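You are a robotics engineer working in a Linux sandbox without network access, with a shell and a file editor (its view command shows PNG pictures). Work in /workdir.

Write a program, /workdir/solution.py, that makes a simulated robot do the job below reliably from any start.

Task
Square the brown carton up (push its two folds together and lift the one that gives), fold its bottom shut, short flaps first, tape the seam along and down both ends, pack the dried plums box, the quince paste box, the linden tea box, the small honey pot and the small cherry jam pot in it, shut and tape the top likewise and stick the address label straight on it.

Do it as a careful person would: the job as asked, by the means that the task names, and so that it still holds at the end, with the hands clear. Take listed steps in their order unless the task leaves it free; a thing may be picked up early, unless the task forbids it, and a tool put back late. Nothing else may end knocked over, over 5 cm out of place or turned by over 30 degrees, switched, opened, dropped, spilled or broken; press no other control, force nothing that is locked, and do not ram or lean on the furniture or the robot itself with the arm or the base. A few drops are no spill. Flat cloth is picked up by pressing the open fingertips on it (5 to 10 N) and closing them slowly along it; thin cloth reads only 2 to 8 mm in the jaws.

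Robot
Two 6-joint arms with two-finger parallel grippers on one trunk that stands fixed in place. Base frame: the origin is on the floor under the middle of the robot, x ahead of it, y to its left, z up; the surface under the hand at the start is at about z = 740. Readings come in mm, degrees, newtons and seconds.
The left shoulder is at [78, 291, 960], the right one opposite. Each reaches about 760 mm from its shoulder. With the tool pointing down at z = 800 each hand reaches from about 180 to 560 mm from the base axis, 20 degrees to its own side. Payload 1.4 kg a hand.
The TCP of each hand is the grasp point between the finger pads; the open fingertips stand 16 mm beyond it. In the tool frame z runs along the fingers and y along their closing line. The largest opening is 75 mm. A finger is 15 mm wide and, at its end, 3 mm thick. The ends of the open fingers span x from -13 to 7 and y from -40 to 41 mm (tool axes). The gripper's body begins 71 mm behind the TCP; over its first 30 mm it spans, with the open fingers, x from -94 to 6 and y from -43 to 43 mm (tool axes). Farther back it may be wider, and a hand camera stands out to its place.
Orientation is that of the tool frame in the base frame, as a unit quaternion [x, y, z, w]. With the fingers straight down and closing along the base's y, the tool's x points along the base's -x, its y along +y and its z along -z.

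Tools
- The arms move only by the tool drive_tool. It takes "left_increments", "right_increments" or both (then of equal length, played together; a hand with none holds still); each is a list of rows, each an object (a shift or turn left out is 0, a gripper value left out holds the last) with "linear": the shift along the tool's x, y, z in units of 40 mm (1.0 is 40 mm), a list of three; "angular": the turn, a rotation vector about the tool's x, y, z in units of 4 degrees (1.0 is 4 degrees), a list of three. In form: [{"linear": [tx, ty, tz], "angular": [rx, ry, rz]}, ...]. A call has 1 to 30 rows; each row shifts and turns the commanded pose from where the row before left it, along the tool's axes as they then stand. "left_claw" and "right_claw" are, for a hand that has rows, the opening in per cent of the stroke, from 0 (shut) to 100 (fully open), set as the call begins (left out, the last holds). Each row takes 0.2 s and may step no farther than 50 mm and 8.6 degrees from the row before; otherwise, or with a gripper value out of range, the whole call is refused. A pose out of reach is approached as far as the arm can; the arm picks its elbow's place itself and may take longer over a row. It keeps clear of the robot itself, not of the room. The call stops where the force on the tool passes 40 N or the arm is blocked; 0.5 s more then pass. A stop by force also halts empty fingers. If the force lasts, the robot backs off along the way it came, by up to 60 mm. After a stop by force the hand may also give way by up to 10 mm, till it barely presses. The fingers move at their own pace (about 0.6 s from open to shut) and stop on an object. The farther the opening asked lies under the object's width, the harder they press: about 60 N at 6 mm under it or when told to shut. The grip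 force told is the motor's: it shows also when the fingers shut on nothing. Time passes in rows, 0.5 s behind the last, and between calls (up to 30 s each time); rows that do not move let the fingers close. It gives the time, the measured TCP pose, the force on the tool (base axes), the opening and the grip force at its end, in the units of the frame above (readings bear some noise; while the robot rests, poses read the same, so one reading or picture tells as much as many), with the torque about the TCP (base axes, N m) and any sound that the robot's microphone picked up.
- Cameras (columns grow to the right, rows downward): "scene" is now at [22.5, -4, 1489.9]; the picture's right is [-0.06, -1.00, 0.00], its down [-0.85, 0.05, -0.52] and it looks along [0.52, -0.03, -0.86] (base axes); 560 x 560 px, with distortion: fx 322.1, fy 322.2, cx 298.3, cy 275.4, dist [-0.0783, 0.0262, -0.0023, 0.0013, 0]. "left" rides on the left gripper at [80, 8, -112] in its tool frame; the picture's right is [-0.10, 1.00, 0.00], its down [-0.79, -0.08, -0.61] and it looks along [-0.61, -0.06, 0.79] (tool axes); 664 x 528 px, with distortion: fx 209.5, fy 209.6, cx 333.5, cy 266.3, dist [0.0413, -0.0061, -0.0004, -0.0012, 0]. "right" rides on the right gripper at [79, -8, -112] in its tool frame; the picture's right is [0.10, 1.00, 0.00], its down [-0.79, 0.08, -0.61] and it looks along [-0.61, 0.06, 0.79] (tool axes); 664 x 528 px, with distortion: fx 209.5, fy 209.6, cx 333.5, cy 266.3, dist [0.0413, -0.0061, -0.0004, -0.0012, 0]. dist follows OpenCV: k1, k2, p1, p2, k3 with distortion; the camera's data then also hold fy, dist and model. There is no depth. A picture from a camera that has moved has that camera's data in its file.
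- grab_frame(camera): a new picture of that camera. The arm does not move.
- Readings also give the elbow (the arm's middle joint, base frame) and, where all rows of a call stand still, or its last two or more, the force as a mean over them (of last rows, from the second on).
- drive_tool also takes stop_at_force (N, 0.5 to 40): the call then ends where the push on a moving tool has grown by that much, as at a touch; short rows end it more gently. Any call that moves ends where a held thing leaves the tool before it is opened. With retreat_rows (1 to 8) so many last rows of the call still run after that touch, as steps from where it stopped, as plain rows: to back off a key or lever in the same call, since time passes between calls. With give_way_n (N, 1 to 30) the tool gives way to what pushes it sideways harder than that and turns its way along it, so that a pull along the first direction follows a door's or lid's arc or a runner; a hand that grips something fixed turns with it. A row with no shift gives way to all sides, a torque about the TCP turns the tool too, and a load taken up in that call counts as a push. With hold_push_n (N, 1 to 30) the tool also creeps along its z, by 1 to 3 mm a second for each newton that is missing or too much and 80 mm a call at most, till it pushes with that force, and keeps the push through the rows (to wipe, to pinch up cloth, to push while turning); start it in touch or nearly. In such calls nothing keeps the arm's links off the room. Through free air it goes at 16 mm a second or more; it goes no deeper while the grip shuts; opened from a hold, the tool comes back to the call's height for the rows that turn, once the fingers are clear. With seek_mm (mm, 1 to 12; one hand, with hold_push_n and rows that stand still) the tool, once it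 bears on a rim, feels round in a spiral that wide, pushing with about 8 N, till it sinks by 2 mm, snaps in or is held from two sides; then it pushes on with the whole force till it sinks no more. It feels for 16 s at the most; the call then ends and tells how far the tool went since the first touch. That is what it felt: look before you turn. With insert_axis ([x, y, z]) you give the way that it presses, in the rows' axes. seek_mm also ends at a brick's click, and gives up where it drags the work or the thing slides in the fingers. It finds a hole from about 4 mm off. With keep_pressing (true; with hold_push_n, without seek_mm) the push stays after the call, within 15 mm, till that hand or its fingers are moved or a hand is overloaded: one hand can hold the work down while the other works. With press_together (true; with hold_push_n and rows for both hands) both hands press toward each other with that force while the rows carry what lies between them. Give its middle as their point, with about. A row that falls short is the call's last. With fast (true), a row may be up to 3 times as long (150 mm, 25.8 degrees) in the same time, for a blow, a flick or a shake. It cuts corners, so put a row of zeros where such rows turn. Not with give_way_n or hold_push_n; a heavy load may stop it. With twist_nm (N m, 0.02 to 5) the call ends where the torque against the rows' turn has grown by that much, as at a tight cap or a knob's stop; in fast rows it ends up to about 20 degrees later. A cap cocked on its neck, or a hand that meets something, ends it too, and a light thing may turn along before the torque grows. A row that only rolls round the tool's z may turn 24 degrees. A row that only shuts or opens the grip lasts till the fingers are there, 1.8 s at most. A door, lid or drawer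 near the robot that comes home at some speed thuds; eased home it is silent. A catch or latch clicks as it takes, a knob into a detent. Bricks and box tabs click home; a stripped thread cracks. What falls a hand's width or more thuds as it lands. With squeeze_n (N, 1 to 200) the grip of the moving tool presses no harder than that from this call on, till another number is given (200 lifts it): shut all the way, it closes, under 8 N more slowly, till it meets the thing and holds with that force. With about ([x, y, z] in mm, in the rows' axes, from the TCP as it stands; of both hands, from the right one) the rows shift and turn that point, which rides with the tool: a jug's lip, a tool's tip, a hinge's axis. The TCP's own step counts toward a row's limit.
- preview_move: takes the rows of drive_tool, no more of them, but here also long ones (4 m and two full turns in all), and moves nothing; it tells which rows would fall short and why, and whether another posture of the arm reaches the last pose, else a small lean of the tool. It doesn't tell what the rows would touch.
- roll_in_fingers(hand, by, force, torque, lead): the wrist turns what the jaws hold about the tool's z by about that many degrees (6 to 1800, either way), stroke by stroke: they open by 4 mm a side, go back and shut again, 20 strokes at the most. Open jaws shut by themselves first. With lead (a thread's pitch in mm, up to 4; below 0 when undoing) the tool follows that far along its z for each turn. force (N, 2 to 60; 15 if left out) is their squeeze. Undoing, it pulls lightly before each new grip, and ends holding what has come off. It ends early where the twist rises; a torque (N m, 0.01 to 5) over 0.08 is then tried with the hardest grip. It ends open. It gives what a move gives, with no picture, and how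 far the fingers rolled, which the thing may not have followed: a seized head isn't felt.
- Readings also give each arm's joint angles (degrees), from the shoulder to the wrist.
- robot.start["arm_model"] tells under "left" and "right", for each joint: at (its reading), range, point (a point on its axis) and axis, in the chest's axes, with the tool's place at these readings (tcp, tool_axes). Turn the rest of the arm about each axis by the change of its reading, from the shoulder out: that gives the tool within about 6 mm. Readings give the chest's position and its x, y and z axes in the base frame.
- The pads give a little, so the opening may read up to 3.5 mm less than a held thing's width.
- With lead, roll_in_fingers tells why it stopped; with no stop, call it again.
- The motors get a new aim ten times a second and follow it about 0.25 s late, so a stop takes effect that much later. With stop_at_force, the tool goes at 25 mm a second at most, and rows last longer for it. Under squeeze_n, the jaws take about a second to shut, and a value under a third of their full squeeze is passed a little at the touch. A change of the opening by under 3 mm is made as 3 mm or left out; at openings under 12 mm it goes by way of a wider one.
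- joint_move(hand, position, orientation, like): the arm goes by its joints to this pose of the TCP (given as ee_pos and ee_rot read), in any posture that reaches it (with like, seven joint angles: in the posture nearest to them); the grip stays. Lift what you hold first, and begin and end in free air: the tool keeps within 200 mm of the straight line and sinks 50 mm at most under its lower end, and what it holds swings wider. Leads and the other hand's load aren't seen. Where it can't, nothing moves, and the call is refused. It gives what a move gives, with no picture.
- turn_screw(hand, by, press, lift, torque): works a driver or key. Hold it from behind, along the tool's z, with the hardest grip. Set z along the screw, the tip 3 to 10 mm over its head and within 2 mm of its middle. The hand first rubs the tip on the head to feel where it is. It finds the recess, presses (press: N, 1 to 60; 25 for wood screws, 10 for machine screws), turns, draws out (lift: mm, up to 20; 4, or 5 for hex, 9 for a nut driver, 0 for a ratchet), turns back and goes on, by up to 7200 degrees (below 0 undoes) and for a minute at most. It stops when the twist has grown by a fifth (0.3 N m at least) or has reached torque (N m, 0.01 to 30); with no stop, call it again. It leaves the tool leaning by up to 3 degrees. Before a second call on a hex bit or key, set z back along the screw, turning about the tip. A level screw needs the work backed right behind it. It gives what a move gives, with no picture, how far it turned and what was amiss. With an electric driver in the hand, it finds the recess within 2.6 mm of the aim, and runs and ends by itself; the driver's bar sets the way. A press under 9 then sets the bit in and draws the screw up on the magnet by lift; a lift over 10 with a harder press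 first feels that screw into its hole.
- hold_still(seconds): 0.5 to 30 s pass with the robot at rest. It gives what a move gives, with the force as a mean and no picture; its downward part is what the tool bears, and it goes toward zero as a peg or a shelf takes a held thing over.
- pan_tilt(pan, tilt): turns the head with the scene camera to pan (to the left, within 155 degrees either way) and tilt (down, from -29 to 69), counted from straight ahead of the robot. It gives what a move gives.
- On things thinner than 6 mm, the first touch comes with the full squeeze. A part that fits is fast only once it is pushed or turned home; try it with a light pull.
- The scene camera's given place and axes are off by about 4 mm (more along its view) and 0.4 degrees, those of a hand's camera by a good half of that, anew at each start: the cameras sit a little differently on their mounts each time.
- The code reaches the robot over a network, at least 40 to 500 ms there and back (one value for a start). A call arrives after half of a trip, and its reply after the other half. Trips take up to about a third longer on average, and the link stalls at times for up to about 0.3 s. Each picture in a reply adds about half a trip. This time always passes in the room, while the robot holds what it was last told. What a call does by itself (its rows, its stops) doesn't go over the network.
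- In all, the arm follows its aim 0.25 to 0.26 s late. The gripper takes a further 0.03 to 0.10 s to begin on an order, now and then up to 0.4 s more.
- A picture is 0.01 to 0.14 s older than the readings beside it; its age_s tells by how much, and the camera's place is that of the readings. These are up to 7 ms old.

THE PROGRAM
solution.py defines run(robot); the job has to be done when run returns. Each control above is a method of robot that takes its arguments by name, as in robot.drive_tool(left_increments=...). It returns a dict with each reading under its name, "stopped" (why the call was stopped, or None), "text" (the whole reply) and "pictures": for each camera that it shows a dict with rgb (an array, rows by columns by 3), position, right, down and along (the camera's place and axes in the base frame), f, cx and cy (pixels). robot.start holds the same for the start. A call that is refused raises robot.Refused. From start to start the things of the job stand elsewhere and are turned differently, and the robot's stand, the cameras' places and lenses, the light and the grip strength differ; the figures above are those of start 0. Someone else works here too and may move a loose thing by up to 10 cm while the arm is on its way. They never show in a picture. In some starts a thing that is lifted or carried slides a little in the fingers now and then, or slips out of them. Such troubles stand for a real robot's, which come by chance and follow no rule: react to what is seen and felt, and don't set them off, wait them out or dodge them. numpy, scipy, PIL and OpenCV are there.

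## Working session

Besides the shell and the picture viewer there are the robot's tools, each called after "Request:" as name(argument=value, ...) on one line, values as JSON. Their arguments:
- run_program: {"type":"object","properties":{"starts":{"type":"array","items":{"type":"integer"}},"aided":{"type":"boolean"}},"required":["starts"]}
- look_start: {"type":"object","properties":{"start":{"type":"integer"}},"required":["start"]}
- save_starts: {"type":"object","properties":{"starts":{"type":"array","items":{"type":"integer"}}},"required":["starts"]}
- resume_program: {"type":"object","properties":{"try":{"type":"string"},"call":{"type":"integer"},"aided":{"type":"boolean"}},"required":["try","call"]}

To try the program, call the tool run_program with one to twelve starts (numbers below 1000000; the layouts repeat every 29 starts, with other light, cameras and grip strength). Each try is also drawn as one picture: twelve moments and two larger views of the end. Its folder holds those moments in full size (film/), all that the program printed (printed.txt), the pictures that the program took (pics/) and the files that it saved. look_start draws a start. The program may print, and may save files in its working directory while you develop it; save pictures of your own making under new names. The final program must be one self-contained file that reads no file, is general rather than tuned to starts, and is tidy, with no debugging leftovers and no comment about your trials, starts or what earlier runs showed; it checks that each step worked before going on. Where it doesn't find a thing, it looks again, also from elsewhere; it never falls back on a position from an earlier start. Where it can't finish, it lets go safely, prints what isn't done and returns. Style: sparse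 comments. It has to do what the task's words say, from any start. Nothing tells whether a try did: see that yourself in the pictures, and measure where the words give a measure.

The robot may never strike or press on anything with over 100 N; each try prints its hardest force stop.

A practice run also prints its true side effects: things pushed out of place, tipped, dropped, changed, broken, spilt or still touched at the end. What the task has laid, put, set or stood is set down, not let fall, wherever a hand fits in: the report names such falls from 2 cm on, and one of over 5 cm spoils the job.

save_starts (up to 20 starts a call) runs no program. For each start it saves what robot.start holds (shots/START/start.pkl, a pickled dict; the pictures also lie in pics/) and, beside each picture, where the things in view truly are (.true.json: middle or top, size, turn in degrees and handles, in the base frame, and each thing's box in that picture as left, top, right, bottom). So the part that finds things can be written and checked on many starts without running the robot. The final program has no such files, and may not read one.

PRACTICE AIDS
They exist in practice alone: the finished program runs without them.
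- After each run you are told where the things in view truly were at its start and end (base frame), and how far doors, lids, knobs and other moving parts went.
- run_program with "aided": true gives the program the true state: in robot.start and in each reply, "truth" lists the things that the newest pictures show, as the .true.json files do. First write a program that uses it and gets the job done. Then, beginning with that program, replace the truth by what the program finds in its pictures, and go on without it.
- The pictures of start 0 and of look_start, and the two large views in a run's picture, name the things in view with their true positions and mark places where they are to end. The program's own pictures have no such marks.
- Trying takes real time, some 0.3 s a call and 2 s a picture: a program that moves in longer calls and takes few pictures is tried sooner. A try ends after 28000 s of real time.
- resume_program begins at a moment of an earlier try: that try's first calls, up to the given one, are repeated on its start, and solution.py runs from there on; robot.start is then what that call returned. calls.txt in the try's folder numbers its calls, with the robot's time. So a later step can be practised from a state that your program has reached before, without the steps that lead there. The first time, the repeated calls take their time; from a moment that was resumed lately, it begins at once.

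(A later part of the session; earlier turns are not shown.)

```bash
cd /workdir; wc -l src/*.py; cat src/a_core.py src/b_motion.py
```

```text
   366 src/a_core.py
   185 src/b_motion.py
    58 src/c_carton.py
   223 src/d_view.py
   326 src/e_eyes.py
   146 src/f_plan.py
   225 src/g_hands.py
   269 src/h_folding.py
   245 src/i_taping.py
   287 src/j_job.py
  2330 total
import itertools
from contextlib import contextmanager, suppress
from functools import lru_cache

import cv2
import numpy as np
from scipy import ndimage
from scipy.spatial.transform import Rotation, Slerp

TABLE = 740.0
X, Y, Z = np.eye(3)
SIDES = ('left', 'right')
SIGN = {'left': 1, 'right': -1}
JOINTS = [0, 1, 3, 4, 5, 6]
STIFFNESS = np.array([80., 80, 80, 10, 10, 10])          # N m per radian
UPPER_ARM, FOREARM, HAND_LINK, ELBOW_KINK = 264., 252.2, 74., 13.76
WRIST = np.array([-44., 0, -166.3])                      # where the last two joint axes meet, in the tool frame
DEADBAND = np.array([.22, .9, .72, .7, .8, .58])         # degrees that friction holds a joint back
MOST_BIAS = np.array([2., 2.5, 2.5, 7, 7, 6])
MOST_LEAD = 11                                           # degrees; beyond it a resting arm counts as blocked
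LINK_BALLS, NO_LOAD = 17, np.zeros((0, 4))


class Trouble(Exception):
    pass


# ---------------------------------------------------------------- geometry

def unit(v):
    return np.asarray(v, float) / np.linalg.norm(v)


def turn(axis, degrees):
    x, y, z = unit(axis)
    cross, angle = np.array([[0, -z, y], [z, 0, -x], [-y, x, 0]]), np.radians(degrees)[..., None, None]
    return np.eye(3) + np.sin(angle) * cross + (1 - np.cos(angle)) * (cross @ cross)


def frame(place=(0, 0, 0), axes=np.eye(3)):
    pose = np.zeros((*np.broadcast_shapes(np.shape(place)[:-1], axes.shape[:-2]), 4, 4))
    pose[..., :3, :3], pose[..., :3, 3], pose[..., 3, 3] = axes, place, 1
    return pose


def xyz(x, y, z):
    return np.stack(np.broadcast_arrays(x, y, z), -1).astype(float)


def ways(*choices):
    """All combinations, as one array for each list of choices."""
    return np.array(list(itertools.product(*choices)), float).T


def apply(pose, points):
    return np.asarray(points, float) @ pose[:3, :3].T + pose[:3, 3]


def inverse(pose):
    return frame(-pose[:3, :3].T @ pose[:3, 3], pose[:3, :3].T)


def nudge(pose, step):
    """The pose shifted by step[:3] mm and turned in place by step[3:] degrees, in base axes."""
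    return frame(pose[:3, 3] + step[:3], cv2.Rodrigues(np.radians(step[3:]))[0] @ pose[:3, :3])


def gap(a, b):
    """The step that nudges pose a to pose b."""
    spin = Rotation.from_matrix(b[:3, :3] @ a[:3, :3].T).as_rotvec(degrees=True)
    return np.r_[b[:3, 3] - a[:3, 3], spin]


def pointing(along, closing):
    """Tool axes with the fingers along one direction, closing along another."""
    z = unit(along)
    y = unit(closing - z * (z @ closing))
    return np.c_[np.cross(y, z), y, z]


def line(a, b, mm=10., degrees=None):
    step = gap(a, b)
    count = max(1, np.linalg.norm(step[:3]) / mm, np.linalg.norm(step[3:]) / (degrees or min(7, mm / 3)))
    return [nudge(a, step * t) for t in np.linspace(0, 1, int(np.ceil(count)) + 1)[1:]]


def route(poses, mm=10., degrees=None):
    return [p for a, b in zip(poses, poses[1:]) for p in line(a, b, mm, degrees)]


def wrap(degrees, period=360.):
    return (degrees + period / 2) % period - period / 2


def heading(v):
    return np.degrees(np.arctan2(v[1], v[0]))


def level(degrees):
    return xyz(np.cos(np.radians(degrees)), np.sin(np.radians(degrees)), 0)


def stand(x, y, yaw, z=TABLE):
    return frame(xyz(x, y, z), turn(Z, yaw))


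def spot(pose):
    return np.array([*pose[:2, 3], heading(pose[:3, 0])])


def grid(*axes):
    return np.stack(np.meshgrid(*axes, indexing='ij'), -1).astype(float).squeeze()


DOWN = pointing(-Z, Y)
TIP = np.array([-1., 0, 15])


def tip_at(place, axes, point=TIP):
    return frame(place, axes) @ frame(-np.asarray(point, float))


def back(pose, mm):
    return pose @ frame(np.multiply.outer(mm, -Z))


def lifted(pose, mm):
    return frame(np.multiply.outer(mm, Z)) @ pose


def wrench(poses, points, forces, torques=0.):
    """Forces at points as forces and torques (N mm) at the tool's poses."""
    return np.concatenate(np.broadcast_arrays(forces, np.cross(points - poses[..., :3, 3], forces) + torques), -1)


# ---------------------------------------------------------------- arms

class Arm:
    """One arm. Poses and joint angles are true ones unless they are called read or sent."""
    press = 0      # while planning: how hard it is going to press down

    def __init__(self, start, side):
        model = start['arm_model'][side]
        chest = frame(start['chest position'], Rotation.from_matrix(np.array(start['chest axes']).T).as_matrix())
        self.side = side
        self.zero = np.array(model['at'])[JOINTS]
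        self.limits = np.array(model['range'])[JOINTS] + [2, -2]
        self.limits[2, 0] = 22
        self.points = apply(chest, np.array(model['point'])[JOINTS])
        self.axes = np.array([unit(chest[:3, :3] @ a) for a in np.array(model['axis'])[JOINTS]])
        self.tool = chest @ frame(model['tcp'], Rotation.from_matrix(np.array(model['tool_axes']).T).as_matrix())
        self.offset, self.base = np.zeros(6), np.eye(4)      # the calibration
        self.hold(None)
        self.read(start)
        self.asked = self.width
        self.lens = inverse(self.read_pose) @ camera_pose(start['pictures'][side])
        self.reset()

    def hold(self, thing, grasp=np.eye(4)):
        """Notes what the hand holds; grasp is the tool's pose in the thing's frame."""
        self.thing, self.grasp, self.weight, self.middle, self.load = thing, grasp, 0., np.zeros(3), NO_LOAD
        if thing:
            self.weight, self.middle, self.load = thing.weight, apply(inverse(grasp), thing.middle), filling(moved(inverse(grasp), thing.body))

    @contextmanager
    def as_if(self, thing=None, grasp=None, **state):
        saved = dict(vars(self))
        if thing:
            self.hold(thing, grasp)
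        vars(self).update(state)
        try:
            yield
        finally:
            vars(self).update(saved)

    def read(self, reply):
        self.read_pose = frame(reply[self.side + '_ee_pos'], Rotation.from_quat(reply[self.side + '_ee_rot']).as_matrix())
        self.read_q = np.array(reply[self.side + '_joint angles'])[JOINTS]
        self.width = reply[self.side + '_gripper_width']

    def reset(self, sent=None):
        self.sent, self.sent_q = self.read_pose if sent is None else sent, self.read_q
        self.aim, self.rub, self.lead, self.bias = self.q, np.zeros(6), np.zeros(6), np.zeros(6)
        self.anchored = False

    @property
    def q(self):
        return self.read_q + self.slack(self.read_q)

    @property
    def pose(self):
        return self.forward(self.q) @ inverse(self.nominal(self.read_q)) @ self.read_pose

    @property
    def goal(self):
        return self.forward(self.aim)

    def links(self, q):
        """Tool pose, joint places and joint axes for one or many sets of joint angles."""
        angles = np.radians(np.asarray(q) - self.zero)
        pose = np.broadcast_to(self.base, (*angles.shape[:-1], 4, 4)).copy()
        axes, place, points, directions = pose[..., :3, :3], pose[..., :3, 3], [], []
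        for point, axis, angle in zip(self.points, self.axes, np.moveaxis(angles, -1, 0)):
            points.append(axes @ point + place)
            directions.append(axes @ axis)
            cross, angle = np.cross(np.eye(3), axis), angle[..., None, None]
            axes[:] = axes @ (np.eye(3) + np.sin(angle) * cross + (1 - np.cos(angle)) * (cross @ cross))
            place[:] = points[-1] - axes @ point
        return pose @ self.tool, np.stack(points, -2), np.stack(directions, -2)

    def forward(self, q):
        return self.links(q)[0]

    def nominal(self, q):
        return inverse(self.base) @ self.forward(q)

    def slack(self, q):
        """How far the joints truly stand from their readings: their offsets, and the play and flex under the hand's weight."""
        pose, points, directions = self.links(q)
        middle = pose[..., None, :3, 3] + pose[..., None, :3, :3] @ [-35, 0, -120]
        torque = (np.cross(middle - points, -Z * .012) * directions).sum(-1)
        return self.offset + .18 * np.tanh(5 * torque) + 1.5 * torque / STIFFNESS

    def balls(self, q):
        """The room that hand, load and arm take, for each row of joint angles."""
        poses, points, directions = self.links(np.reshape(q, (-1, 6)))
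        hand = np.vstack([hand_balls(self.width), self.load])
        centres = hand[:, :3] @ poses[:, :3, :3].transpose(0, 2, 1) + poses[:, None, :3, 3]
        wrist = poses[:, :3, 3] + poses[:, :3, :3] @ WRIST
        shoulder, elbow, knuckle = points[:, 1], points[:, 2], points[:, 3]
        side = directions[:, 1] * np.sign(np.cross(Z, wrist - points[:, 0])[:, None] @ directions[:, 1, :, None])[:, 0]
        kink = elbow + (knuckle - elbow) * .056 + np.cross(knuckle - elbow, side) * .231
        motor = np.cross(wrist - knuckle, side) / HAND_LINK * 60
        bones = ((shoulder - Z * 40, elbow, 7), (kink, knuckle, 7), (knuckle + motor * .35, wrist + motor, 3))
        centres = np.concatenate([*[np.linspace(a, b, n, axis=1) for a, b, n in bones], centres], 1)
        radii = np.r_[np.repeat([42., 38, 35], [7, 7, 3]), hand[:, 3]]
        return np.concatenate([centres, np.broadcast_to(radii[:, None], (len(poses), len(radii), 1))], -1)

    def joints(self, poses):
        """Joint angles for many poses, and how many degrees each pose is from the nearest limit."""
        poses = inverse(self.base) @ np.asarray(poses)
        axes = poses[..., :3, :3]
        wrist = poses[..., :3, 3] + axes @ WRIST - self.points[0] * [1, 1, 0]
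        pan = np.arctan2(wrist[..., 1], wrist[..., 0])
        out = np.stack([np.cos(pan), np.sin(pan), 0 * pan], -1)
        side = np.cross(Z, out)
        along = axes[..., 2]
        dip = np.arctan2(-along[..., 2], (along * out).sum(-1))
        reach = np.hypot(wrist[..., 0], wrist[..., 1]) - 20 - HAND_LINK * np.cos(dip)
        rise = wrist[..., 2] - self.points[1, 2] + HAND_LINK * np.sin(dip)
        span = np.hypot(reach, rise)
        bend = np.arccos(np.clip((span ** 2 - UPPER_ARM ** 2 - FOREARM ** 2) / (2 * UPPER_ARM * FOREARM), -1, 1))
        shoulder = np.arctan2(reach, rise) - np.arctan2(FOREARM * np.sin(bend), UPPER_ARM + FOREARM * np.cos(bend))
        below = -out * np.sin(dip)[..., None] - Z * np.cos(dip)[..., None]
        roll = np.arctan2(-(below * axes[..., 1]).sum(-1), (below * axes[..., 0]).sum(-1))
        sway = np.arcsin(np.clip((along * side).sum(-1), -1, 1))
        mirror = -SIGN[self.side]
        q = np.degrees(np.stack([pan * mirror, shoulder, bend, dip - shoulder - bend, -sway * mirror, roll * mirror], -1))
        q = wrap(q + [0, 0, ELBOW_KINK, 90 - ELBOW_KINK, 90, 0])
        read = q - self.offset
        return q, np.minimum((read - self.limits[:, 0]) * [1, 1, .4, 1, 1, 1], self.limits[:, 1] - read).min(-1)      # a stretched arm is unsteady

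    def solve(self, poses):
        """Joint angles for a pose or a path, or None where any of it is out of reach."""
        q, room = self.joints(poses)
        return q if room.min() >= 0 else None

    def give(self, q, force, point=(0, 0, 0)):
        """How far the command has to lead the joints to exert a force (and a torque, in N mm) at a point of the tool."""
        pose, points, directions = self.links(q)
        force, torque = force[..., None, :3], force[..., None, 3:] if force.shape[-1] == 6 else 0
        levers = pose[..., None, :3, 3] + pose[..., None, :3, :3] @ point - points
        return np.degrees(((np.cross(levers, force) + torque) * directions).sum(-1) / 1000 / STIFFNESS)

    def correct(self, point=None, normal=None, gain=.7):
        """Adds the joints' error to the command, except for what a surface that the point bears on accounts for."""
        error = self.aim - self.q
        if normal is not None:
            give = self.give(self.q, normal, point)
            error = error - give * (give * STIFFNESS @ error) / (give * STIFFNESS @ give)
        self.bias = np.clip(self.bias + gain * error, -MOST_BIAS, MOST_BIAS)

    def rows(self, path, leads):
        """The commanded poses for each step of a joint path; the command runs ahead of each joint by its friction."""
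        rows = []
        for q, lead in zip(path, leads):
            self.rub = np.clip(self.rub + (q - self.aim) / .15, -1, 1)
            self.aim, self.lead = q, lead
            if self.weight:
                lead = lead + self.give(q, Z * self.weight, self.middle)
            low, high = (self.limits + [-1.5, 1.5]).T
            self.sent_q = np.clip(q - self.slack(q) + lead + self.bias + self.rub * (DEADBAND + .15 * np.abs(lead)), low, high)
            rows.append(line(self.sent, self.nominal(self.sent_q), 48, 8.4))
            self.sent = rows[-1][-1]
        return rows


def increment(a, b):
    step = gap(a, b).reshape(2, 3) @ a[:3, :3]
    return {'linear': (step[0] / 40).tolist(), 'angular': (step[1] / 4).tolist()} if a is not b else {}


def camera_pose(picture):
    axes = np.c_[picture['right'], picture['down'], picture['along']]
    return frame(picture['position'], Rotation.from_matrix(axes).as_matrix())


# ---------------------------------------------------------------- room taken by the arms

def chain(a, b, radius, count):
    return np.c_[np.linspace(a, b, count), np.broadcast_to(radius, count)]


@lru_cache(maxsize=64)
def hand_balls(width):
    """The hand as balls (x, y, z, radius) in the tool frame."""
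    parts = [chain([-44, 0, -105], [-44, 0, -185], 32, 4),
             chain([0, 0, -125], [70, 0, -122], 10, 5), chain([83, 0, -118], [83, 0, -118], 24, 1)]
    for y in (-30, -10, 10, 30):
        parts.append(chain([-7, y, -78], [-81, y, -78], 15, 5))
    parts += [chain([x, -38, -69], [x, 38, -69], 5, 5) for x in (2, -90)]
    for z, back, thick in ((13, -9, 3), (4, -14, 6), (-7, -23, 9), (-20, -35, 12), (-36, -57, 17), (-54, -94, 23)):
        r = thick / 2
        for side in (-1, 1):
            y = side * (width / 2 + r)
            parts.append(chain([6 - r, y, z], [back + r, y, z], r, 3 + (z < -30) + (z < -50)))
    return np.vstack(parts)


def box_distance(balls, pose, half):
    reach = np.abs((balls[..., :3] - pose[:3, 3]) @ pose[:3, :3]) - half
    return np.linalg.norm(np.maximum(reach, 0), axis=-1) + np.minimum(reach.max(-1), 0) - balls[..., 3]


def ball_distance(a, b):
    p, q = a[..., :3], b[..., :3]
    squares = p @ np.swapaxes(-2 * q, -1, -2)
    squares += (p ** 2).sum(-1)[..., None]
    squares += (q ** 2).sum(-1)[..., None, :] + 1e-3
    between = np.sqrt(squares, out=squares)
    between -= b[..., None, :, 3]
    return (between.min(-1) - a[..., 3]).min(-1)


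def block(pose, size):
    return pose, np.asarray(size, float) / 2


def cuboid(low, high):
    return block(frame(np.add(low, high) / 2), np.subtract(high, low))


def moved(pose, blocks):
    return [(pose @ place, half) for place, half in blocks]


def filling(blocks):
    balls = []
    for pose, half in blocks:
        radius = half.min()
        centres = ways(*[np.linspace(radius - h, h - radius, int(np.ceil(1.3 * (h / radius - 1.2))) + 1) for h in half]).T
        balls.append(np.c_[apply(pose, centres), np.full(len(centres), radius + 2)])
    return np.vstack(balls)


BODY = [block(frame([31, 0, 872]), [208, 830, 40]), block(frame([-37, 0, 1200]), [90, 90, 700])]
from a_core import *


# ---------------------------------------------------------------- moving

class Mover:
    """Both arms, and the blocks that free moves keep clear of."""

    def __init__(self, robot):
        self.robot, self.reply = robot, robot.start
        self.arms = {side: Arm(robot.start, side) for side in SIDES}
        self.left, self.right = self.arms['left'], self.arms['right']
        self.blocks = {'table': [block(frame([650, 0, TABLE - 50]), [800, 2000, 100])]}
        self.dice, self.sounds = np.random.default_rng(0), []

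    def take(self, reply):
        self.reply = reply
        self.sounds += [sound for sound in ('rip', 'snap') for row in reply['text'].split('\n') if row.startswith('heard') and sound in row]
        for arm in self.arms.values():
            arm.read(reply)
        return reply

    def wait(self, seconds):
        self.take(self.robot.hold_still(seconds=seconds))

    def other(self, arm):
        return self.right if arm is self.left else self.left

    def self_room(self, arm, q):
        """The robot keeps clear of itself by its readings."""
        balls = arm.balls(q - arm.offset)
        balls[..., :3] = apply(inverse(arm.base), balls[..., :3])
        body = np.min([box_distance(balls[:, 10:], *b).min(-1) for b in BODY], 0)
        return np.minimum(body - 31, ball_distance(balls[:, LINK_BALLS:], balls[:, :5]) - 15)

    def distance(self, balls, ignore=()):
        return np.min([box_distance(balls, *b).min(-1) for name, blocks in self.blocks.items() if name not in ignore for b in blocks], 0)

    def room(self, arm, q, margin=18):
        """For each row of joint angles, the clearance in mm beyond the margins."""
        balls, other = arm.balls(q), self.other(arm)
        return np.min([self.self_room(arm, q), ball_distance(balls, other.balls(other.aim)) - 35, self.distance(balls) - margin], 0)

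    def drive(self, paths, leads=None, rest=2, preview=False, regardless=False, **options):
        """Plays joint paths, one for each arm that moves. With preview, it moves nothing and returns False if the robot objects."""
        length = max(map(len, paths.values())) + rest
        plan = {arm: np.array([padded(paths.get(arm, [arm.aim]), length), padded((leads or {}).get(arm, [arm.lead]), length)]) for arm in self.arms.values()}
        saved = {arm: dict(vars(arm)) for arm in paths}
        rows, steps = {arm: [arm.sent] for arm in paths}, {arm: arm.rows(*plan[arm]) for arm in paths}
        for i, arm in itertools.product(range(length), paths):
            rows[arm] += padded(steps[arm][i], max(len(s[i]) for s in steps.values()))
        count = len(rows[arm]) - 1
        for i, part in enumerate(np.array_split(np.arange(count), -(-count // 30))):
            call = {arm.side + '_increments': [increment(*rows[arm][k:k + 2]) for k in part] for arm in paths}
            if preview and not i and 'fall short' in self.robot.preview_move(**call)['text']:
                for arm in paths:
                    vars(arm).update(saved[arm])
                return False
            reply = self.take(self.robot.drive_tool(**call, **options))
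            if reply['stopped'] or 'out of reach' in reply['text']:
                for arm in plan:
                    arm.reset(None if reply['stopped'] else rows[arm][part[-1] + 1] if arm in paths else arm.sent)
                return self.resume(plan, reply['stopped'] or 'an arm fell short of its path', regardless)
        return True

    def resume(self, plan, reason, regardless):
        """Goes on after a harmless stop; a joint that presses hard counts as blocked, and then presses less."""
        done = sum(np.abs(path - arm.q).sum(1) for arm, (path, _) in plan.items()).argmin()
        pressing = 'blocked' in reason and max(np.abs(lead[done:]).max() for _, lead in plan.values()) > 7
        if not (pressing or regardless and 'left the tool' in reason):
            raise Trouble(reason)
        return self.drive({arm: path[done:] for arm, (path, _) in plan.items()},
                          {arm: lead[done:] * (.75 if pressing else 1) for arm, (_, lead) in plan.items()}, regardless=regardless)

    def anchor(self, arm):
        """Makes the robot's commanded pose known again; for a hand in free air."""
        arm.sent = arm.nominal(arm.sent_q)
        spin = Rotation.from_matrix(arm.sent[:3, :3]).as_quat()
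        self.take(self.robot.joint_move(hand=arm.side, position=arm.sent[:3, 3].tolist(), orientation=spin.tolist()))
        arm.anchored = True

    def push(self, *moves, most=MOST_LEAD, **options):
        """Each move is (arm, poses) or (arm, poses, forces that the tool is to exert along them)."""
        paths, leads = {}, {}
        for arm, poses, *forces in moves:
            paths[arm] = arm.solve(poses)
            if paths[arm] is None:
                raise Trouble('the %s hand cannot reach along its path' % arm.side)
            lead = arm.give(paths[arm], np.asarray(forces[0] if forces else np.zeros(3), float))
            leads[arm] = lead * most / np.abs(lead).max(1, keepdims=True, initial=most)
        return self.drive(paths, leads, **options)

    def slide(self, arm, *poses, mm=12, **options):
        return self.push((arm, route([arm.goal, *poses], mm)), **options)

    def roomier(self, arm, pose, highest=60):
        """The nearest pose, from this one back or up, that leaves room for the errors of a free move."""
        behind, above = ways(range(0, 61, 12), range(0, highest + 1, 12))
        poses = lifted(back(pose, behind), above)
        q, reach = arm.joints(poses)
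        room = np.minimum(self.room(arm, q), 0) - 999 * (reach < 2) - 999 * (np.abs(q - q[0]).max(1) > highest / 6 + 20)
        return poses[(room - (behind + above) / 20).argmax()]

    def travel(self, arm, goal, pace=6):
        """A free move around the known blocks, to joint angles."""
        start = self.roomier(arm, arm.goal, 200)
        if not np.allclose(start, arm.goal):
            self.slide(arm, start)
        ends = np.minimum(self.room(arm, [arm.aim, goal]), 0)

        def free(a, b):
            path = joint_line(a, b, 2.5)
            near = np.linalg.norm(arm.forward(path)[:, None, :3, 3] - arm.forward([arm.aim, goal])[:, :3, 3], axis=-1)
            return (self.room(arm, path) >= np.minimum(ends - 3 + near / 8, 0).min(-1)).all()

        for stops in self.detours(arm, goal, free):
            arm.bias = np.zeros(6)
            path = np.vstack([joint_line(a, b, pace) for a, b in zip(stops, stops[1:])])
            if self.drive({arm: path}, {arm: [np.zeros(6)]}, preview=True):
                return arm.anchored or self.anchor(arm)
        raise Trouble('no free way for the %s hand' % arm.side)

    def come(self, arm, pose):
        """To a pose in free air, exactly."""
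        near = self.roomier(arm, pose)
        if arm.solve([pose, near]) is None:
            raise Trouble('the %s hand cannot reach a pose' % arm.side)
        self.travel(arm, arm.solve(near))
        self.settle(arm, 3)
        if not np.allclose(near, pose):
            self.slide(arm, pose)
        self.settle(arm, times=2)

    def detours(self, arm, goal, free):
        start = arm.aim
        if free(start, goal):
            yield [start, goal]
        spread = self.dice.normal(size=(500, 6)) * [14, 18, 20, 22, 15, 20] * self.dice.uniform(.3, 2, (500, 1))
        vias = start + (goal - start) * self.dice.uniform(size=(500, 1)) + spread + [0, -10, -8, 0, 0, 0]
        behind, above = ways((0, 50), (40, 80, 130))
        vias = np.vstack([vias, *[arm.joints(lifted(back(arm.forward(end), behind), above))[0] for end in (start, goal)]])
        vias = np.clip(vias, *(arm.limits + arm.offset[:, None] + [3, -3]).T)
        vias = np.vstack([some[self.room(arm, some) > 0] for some in np.array_split(vias, 10)])
        cost = sum(np.linalg.norm((vias - end) * [1.5, 1.5, 1, .7, .5, .3], axis=1) for end in (start, goal))
        outs, ins = [], []
        for via in vias[np.argsort(cost)]:
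            leaves, arrives = free(start, via), free(via, goal)
            if leaves and arrives:
                yield [start, via, goal]
            outs += [via] * int(leaves)
            ins += [via] * int(arrives)
        for a, b in itertools.product(outs[:20], ins[:20]):
            if free(a, b):
                yield [start, a, b, goal]

    def grip(self, arm, mm, **options):
        self.take(self.robot.drive_tool(**{arm.side + '_increments': [{}], arm.side + '_claw': mm / .75}, **options))
        arm.asked, before = mm, mm
        for _ in range(6):
            if abs(arm.width - before) < .4:
                break
            before = arm.width
            self.wait(.5)
        return arm.width

    def settle(self, arm, mm=1.5, times=4):
        """Takes out what friction and sag have left of the error, in free air."""
        least, most = arm.bias - MOST_BIAS / 2, arm.bias + MOST_BIAS / 2
        for _ in range(times):
            error = arm.aim - arm.q
            if np.linalg.norm(gap(arm.pose, arm.goal) * [1, 1, 1, 1.5, 1.5, 1.5]) < mm:
                return
            off = np.abs(error) > .12
            turned = off & (arm.rub * error < 0)
            arm.bias = np.clip(arm.bias + error * (off & ~turned) * .9, least, most)
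            arm.rub = np.where(off, np.sign(error), arm.rub)
            self.drive({arm: [arm.aim]}, rest=1)


def padded(rows, count):
    return list(rows) + [rows[-1]] * (count - len(rows))


def joint_line(a, b, degrees):
    return np.linspace(a, b, int(np.abs((b - a) * [1.3, 1.3, 1, .8, .8, .6]).max() / degrees) + 2)[1:]
```

```bash
cd /workdir; cat src/c_carton.py src/f_plan.py
```

```text
from b_motion import *


# ---------------------------------------------------------------- the carton

HALF = np.array([111.7, 76.5, 50.5])      # to the middle of the card; x runs along the seam
FLAP, CARD = 75.5, 3.5
OUTSIDE = HALF + CARD / 2
ON_FLAPS, ON_BOTTOM = TABLE + HALF[2] + FLAP, TABLE + OUTSIDE[2]      # heights of its middle
SHORT_FLAPS, LONG_FLAPS = ((1, 0), (-1, 0)), ((0, 1), (0, -1))
FLAPS = SHORT_FLAPS + LONG_FLAPS
FOOT = [cuboid([-OUTSIDE[0], -OUTSIDE[1], 0], [OUTSIDE[0], OUTSIDE[1], 100])]


def flat_carton():
    """Seen with the long wall of its lower layer on the left; x runs from its bottom flaps to its top flaps."""
    blocks = []
    for a, b, wall in (([-35, 1.75], [185, 1.75], 50.7), ([-185, 11], [35, 11], 50.7), ([35, 11], [185, 5.5], 47.2), ([-185, 7], [-35, 1.75], 47.2)):
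        a, b = np.r_[0, a], np.r_[0, b]
        middle, width = frame((a + b) / 2, np.c_[X, unit(b - a), np.cross(X, unit(b - a))]), np.linalg.norm(b - a)
        blocks.append(block(middle, [2 * wall, width, CARD]))
        blocks += [block(middle @ frame(X * end * (wall + FLAP / 2)), [FLAP, width - 6, CARD]) for end in (-1, 1)]
    return blocks


FLAT, FLAT_FOOT = flat_carton(), [cuboid([-126, -185, 0], [126, 185, 8])]
LOWER_WALL = frame([0, 75, 0])      # in the frame of the flat carton


def tube(base, angle):
    """The carton lying on a long wall, whose middle is at base, and opened by this angle."""
    rise = turn(X, -angle) @ -Y * 2 * HALF[1]
    a, b = np.array([[0, HALF[0], CARD / 2], [0, -HALF[0], CARD / 2]])
    corners = [a, b, b + rise, a + rise]
    return [block(base @ frame((p + q) / 2, np.c_[X, unit(q - p), np.cross(X, unit(q - p))]), [2 * (HALF[2] + FLAP), np.linalg.norm(q - p), CARD])
            for p, q in zip(corners, corners[1:] + corners[:1])]


def flap_frame(box, flap, angle):
    """At an upper flap's hinge: x along it, y out of the flap's outer face, z toward its free edge."""
    out = np.array([*flap, 0.])
    return box @ frame(out * HALF + Z * (HALF[2] - CARD * abs(flap[0])), np.c_[np.cross(out, Z), out, Z] @ turn(X, angle))


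def panels(box, angles):
    """The walls, down to the table, and then the upper flaps as blocks."""
    walls, flaps = [], []
    for flap in FLAPS:
        width, hinge = 2 * HALF[abs(flap[0])], flap_frame(box, flap, 0)
        depth = hinge[2, 3] - TABLE
        walls.append(block(hinge @ frame([0, 0, -depth / 2]), [width + CARD, CARD, depth]))
        flaps.append(block(flap_frame(box, flap, angles[flap]) @ frame([0, 0, FLAP / 2]), [width - 7, CARD, FLAP]))
    return walls + flaps


def solid(box, above=0.):
    """The standing carton as one block, up to so far above its walls."""
    return moved(box, [cuboid([-OUTSIDE[0], -OUTSIDE[1], TABLE - box[2, 3]], OUTSIDE + Z * above)])
from e_eyes import *


# ---------------------------------------------------------------- planning

ROOMY, GOOD = 22, 11      # room, roughly in mm to spare
EASY, UNEASE = np.array([0, 30, 90, 20, 90, 0]), np.array([0, .005, .005, .01, .015, .005])
CELL, ORIGIN = 4, np.array([0, -900])
CHART = grid(np.arange(0, 1100, CELL), np.arange(-900, 900, CELL), TABLE, 0)


def around(wish, reach=(150, 180, 30)):
    """Places (x, y, yaw) about a wished one, and their costs."""
    offsets = ways(*[np.arange(-r, r + 1, step) for r, step in zip(reach, (15, 15, 6))]).T
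    return wish + offsets, np.linalg.norm(offsets * [1, 1, 2.5], axis=1)


def screen(point, normal, thick=16):
    """An upright partition that keeps two hands apart."""
    return block(frame(point + Z * 200, turn(Z, heading(normal))), [thick, 420, 600])


def blend(axes, marks, values):
    return Slerp(marks, Rotation.from_matrix(axes))(np.clip(values, marks[0], marks[-1])).as_matrix()


class Planner(Eyes):
    setbacks = 0      # in the present step; they make the choices vary

    def clearance(self, arm, q, near, ignore, excuse):
        """The hand works close to the near blocks, and may touch them with what lies within excuse of its tip. Near balls are the other arm."""
        balls = arm.balls(q)
        away = np.linalg.norm((hand_balls(arm.width)[:, :3] - TIP)[:, ::2], axis=1)
        spare = np.r_[np.full(LINK_BALLS, 4), np.interp(away, [0, 80], [16, 6]), np.full(len(arm.load), 24)]
        excused = spare + np.pad(99 * (away < excuse), (LINK_BALLS, len(arm.load)))
        room = [self.self_room(arm, q) * 3 + 6, self.distance(balls, (*ignore, 'table')), (box_distance(balls, *self.blocks['table'][0]) + spare).min(-1)]
        if arm.press or arm.weight > 2:
            room.append(self.self_room(arm, q + np.clip(arm.give(q, Z * (arm.weight - arm.press), arm.middle), -MOST_LEAD, MOST_LEAD)) * 3 + 12)
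        room += [(box_distance(balls, *b) + excused).min(-1) if isinstance(b, tuple) else ball_distance(balls, b) - 25 for b in near]
        return np.min(room, 0)

    def pick(self, arm, stages, cost=0., ignore=('carton',), excuse=10, width=0, jump=100, **state):
        """The room of the best way through some stages, and its index. A stage is (a tool pose for each way, what is near)."""
        q, reach = arm.joints(np.reshape(np.broadcast_arrays(*[poses for poses, _ in stages]), (len(stages), -1, 4, 4)))
        room = np.minimum(reach.min(0) * 1.5, ROOMY) - 99 * (np.abs(np.diff(q, axis=0)).max((0, 2), initial=0) > jump)
        cost = cost + np.abs(q - EASY).mean(0) @ UNEASE + self.dice.uniform(0, 2 * self.setbacks, len(room))

        def loss(ways):
            return (ROOMY - room[ways]) ** 2 / 20 + cost[ways]

        order = np.argsort(loss(slice(None)))
        best, least = order[0], np.inf
        with arm.as_if(**state):
            for some in np.split(order[room[order] > -2][:700], range(8, 700, 50)):
                for row, (_, near), arm.width in zip(q, stages, np.broadcast_to(width, len(stages))):
                    some = some[loss(some) < least]
                    if len(some):
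                        room[some] = np.minimum(room[some], self.clearance(arm, row[some], near, ignore, excuse))
                if len(some) and loss(some).min() < least:
                    best, least = some[loss(some).argmin()], loss(some).min()
        return room[best], best

    def stroke(self, arm, keys):
        """Room and tool axes for the closed tip at each key (a place, what is near), turning as little as it can."""
        layers, total = [], 0
        for place, near in keys:
            q, reach = arm.joints(tip_at(place, ATTITUDES))
            some = np.flatnonzero((reach > 1) & (ATTITUDES[:, 2, 2] < -.45))
            if not len(some):
                return -99, None
            with arm.as_if(width=0):
                room = np.minimum(np.minimum(reach[some] * 1.5, ROOMY), self.clearance(arm, q[some], near, ('carton',), 10))
            kept = np.argsort(2 * np.abs(q[some] - EASY) @ UNEASE - room)[:400]
            some, room, before = some[kept], room[kept], None
            if layers:
                change = np.linalg.norm((q[some, None] - layers[-1][1]) * [1, 1, 1, 1, 1, .6], axis=-1)
                steps = total + (change / 15) ** 2
                before, total = steps.argmin(1), steps.min(1)
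            total = total + (ROOMY - room) ** 2 / 10
            layers.append((some, q[some], before, room))
        index, axes, least = total.argmin(), [], ROOMY
        for some, _, before, room in layers[::-1]:
            axes.insert(0, ATTITUDES[some[index]])
            least, index = min(least, room[index]), None if before is None else before[index]
        return least, np.array(axes)

    def balls_at(self, arm, poses, **state):
        """The room that the arm takes at the poses, and where it is commanded to so as to bear its load there."""
        with arm.as_if(**state):
            q = arm.joints(poses)[0]
            balls = arm.balls(q)
            if not arm.weight:
                return balls
            arm.load = NO_LOAD
            return np.hstack([balls, arm.balls(q + arm.give(q, Z * arm.weight * 1.2, arm.middle))])

    def gauge(self, body, ignore, overhang, reserved=()):
        """A function that tells how far a body, stood at places (x, y, yaw), keeps from other things and from the table's edge."""
        blocks = [b for name, blocks in self.blocks.items() if name not in (*ignore, 'table') for b in blocks] + list(reserved)
        pose, half = self.table
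        chart = overhang - box_distance(CHART, pose, half + Z * 999)
        for pose, half in blocks:
            chart = np.minimum(chart, box_distance(CHART + [0, 0, max(0, pose[2, 3] - half[2] - TABLE), 0], pose, half))
        points = np.vstack([apply(pose, ways(*[np.linspace(-h, h, int(h / 14) + 2) for h in half[:2]], [0]).T) for pose, half in body])

        def leeway(places):
            x, y, yaw = np.reshape(places, (-1, 3)).T
            spots = np.c_[x, y][:, None] + points[:, :2] @ turn(Z, -yaw)[:, :2, :2]
            cells = np.clip(np.rint((spots - ORIGIN) / CELL).astype(int), 0, np.array(chart.shape) - 1)
            return chart[cells[..., 0], cells[..., 1]].min(1)

        return leeway

    def site(self, leeway, places, cost, judge, tries=50):
        """The cheapest free place where the judge finds good room, or else the roomiest: its room and its pose."""
        free = leeway(places)
        places = places[free > 4][np.argsort((cost + 3 * np.clip(30 - free, 0, None))[free > 4])]
        best = (-99, None)
        for mesh, most in (60, tries), (22, tries * 4):
            untried = places
            for count in range(most):
                if not len(untried) or best[0] >= (GOOD - count * 4 / most if mesh == 60 else 6):
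                    break
                room = judge(stand(*untried[0]))
                best = max(best, (room, stand(*untried[0])), key=lambda b: b[0])
                untried = untried[np.linalg.norm((untried - untried[0]) * [1, 1, 2.5], axis=1) > np.clip((GOOD - room) * 2.5, 20, mesh)]
        return best

    def way(self, leeway, start, end):
        """Places along a free way from one pose to another, in short steps."""
        start, end = spot(start), spot(end)
        end[2] = start[2] + wrap(end[2] - start[2])
        vias = start + (end - start) * self.dice.uniform(size=(600, 3)) + self.dice.normal(size=(600, 3)) * [50, 50, 8]
        vias[0] = (start + end) / 2
        lengths = np.linalg.norm(np.array([vias - start, vias - end]) * [1, 1, 2.5], axis=-1)
        least, best = np.minimum(leeway([start, end]) - 1, 10), (-np.inf, None)
        for i in np.argsort(lengths.sum(0)):
            steps = (lengths[:, i] // 7 + 2).astype(int)
            places = np.vstack([np.linspace(start, vias[i], steps[0]), np.linspace(vias[i], end, steps[1])[1:]])
            spare = (leeway(places) - np.minimum(10, np.minimum(least[0] + np.arange(len(places)), least[1] + np.arange(len(places))[::-1]))).min()
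            best = max(best, (spare, places), key=lambda b: b[0])
            if spare >= 0:
                break
        if best[0] < -14:
            raise Trouble('no free way for the carton')
        return best[1]
```

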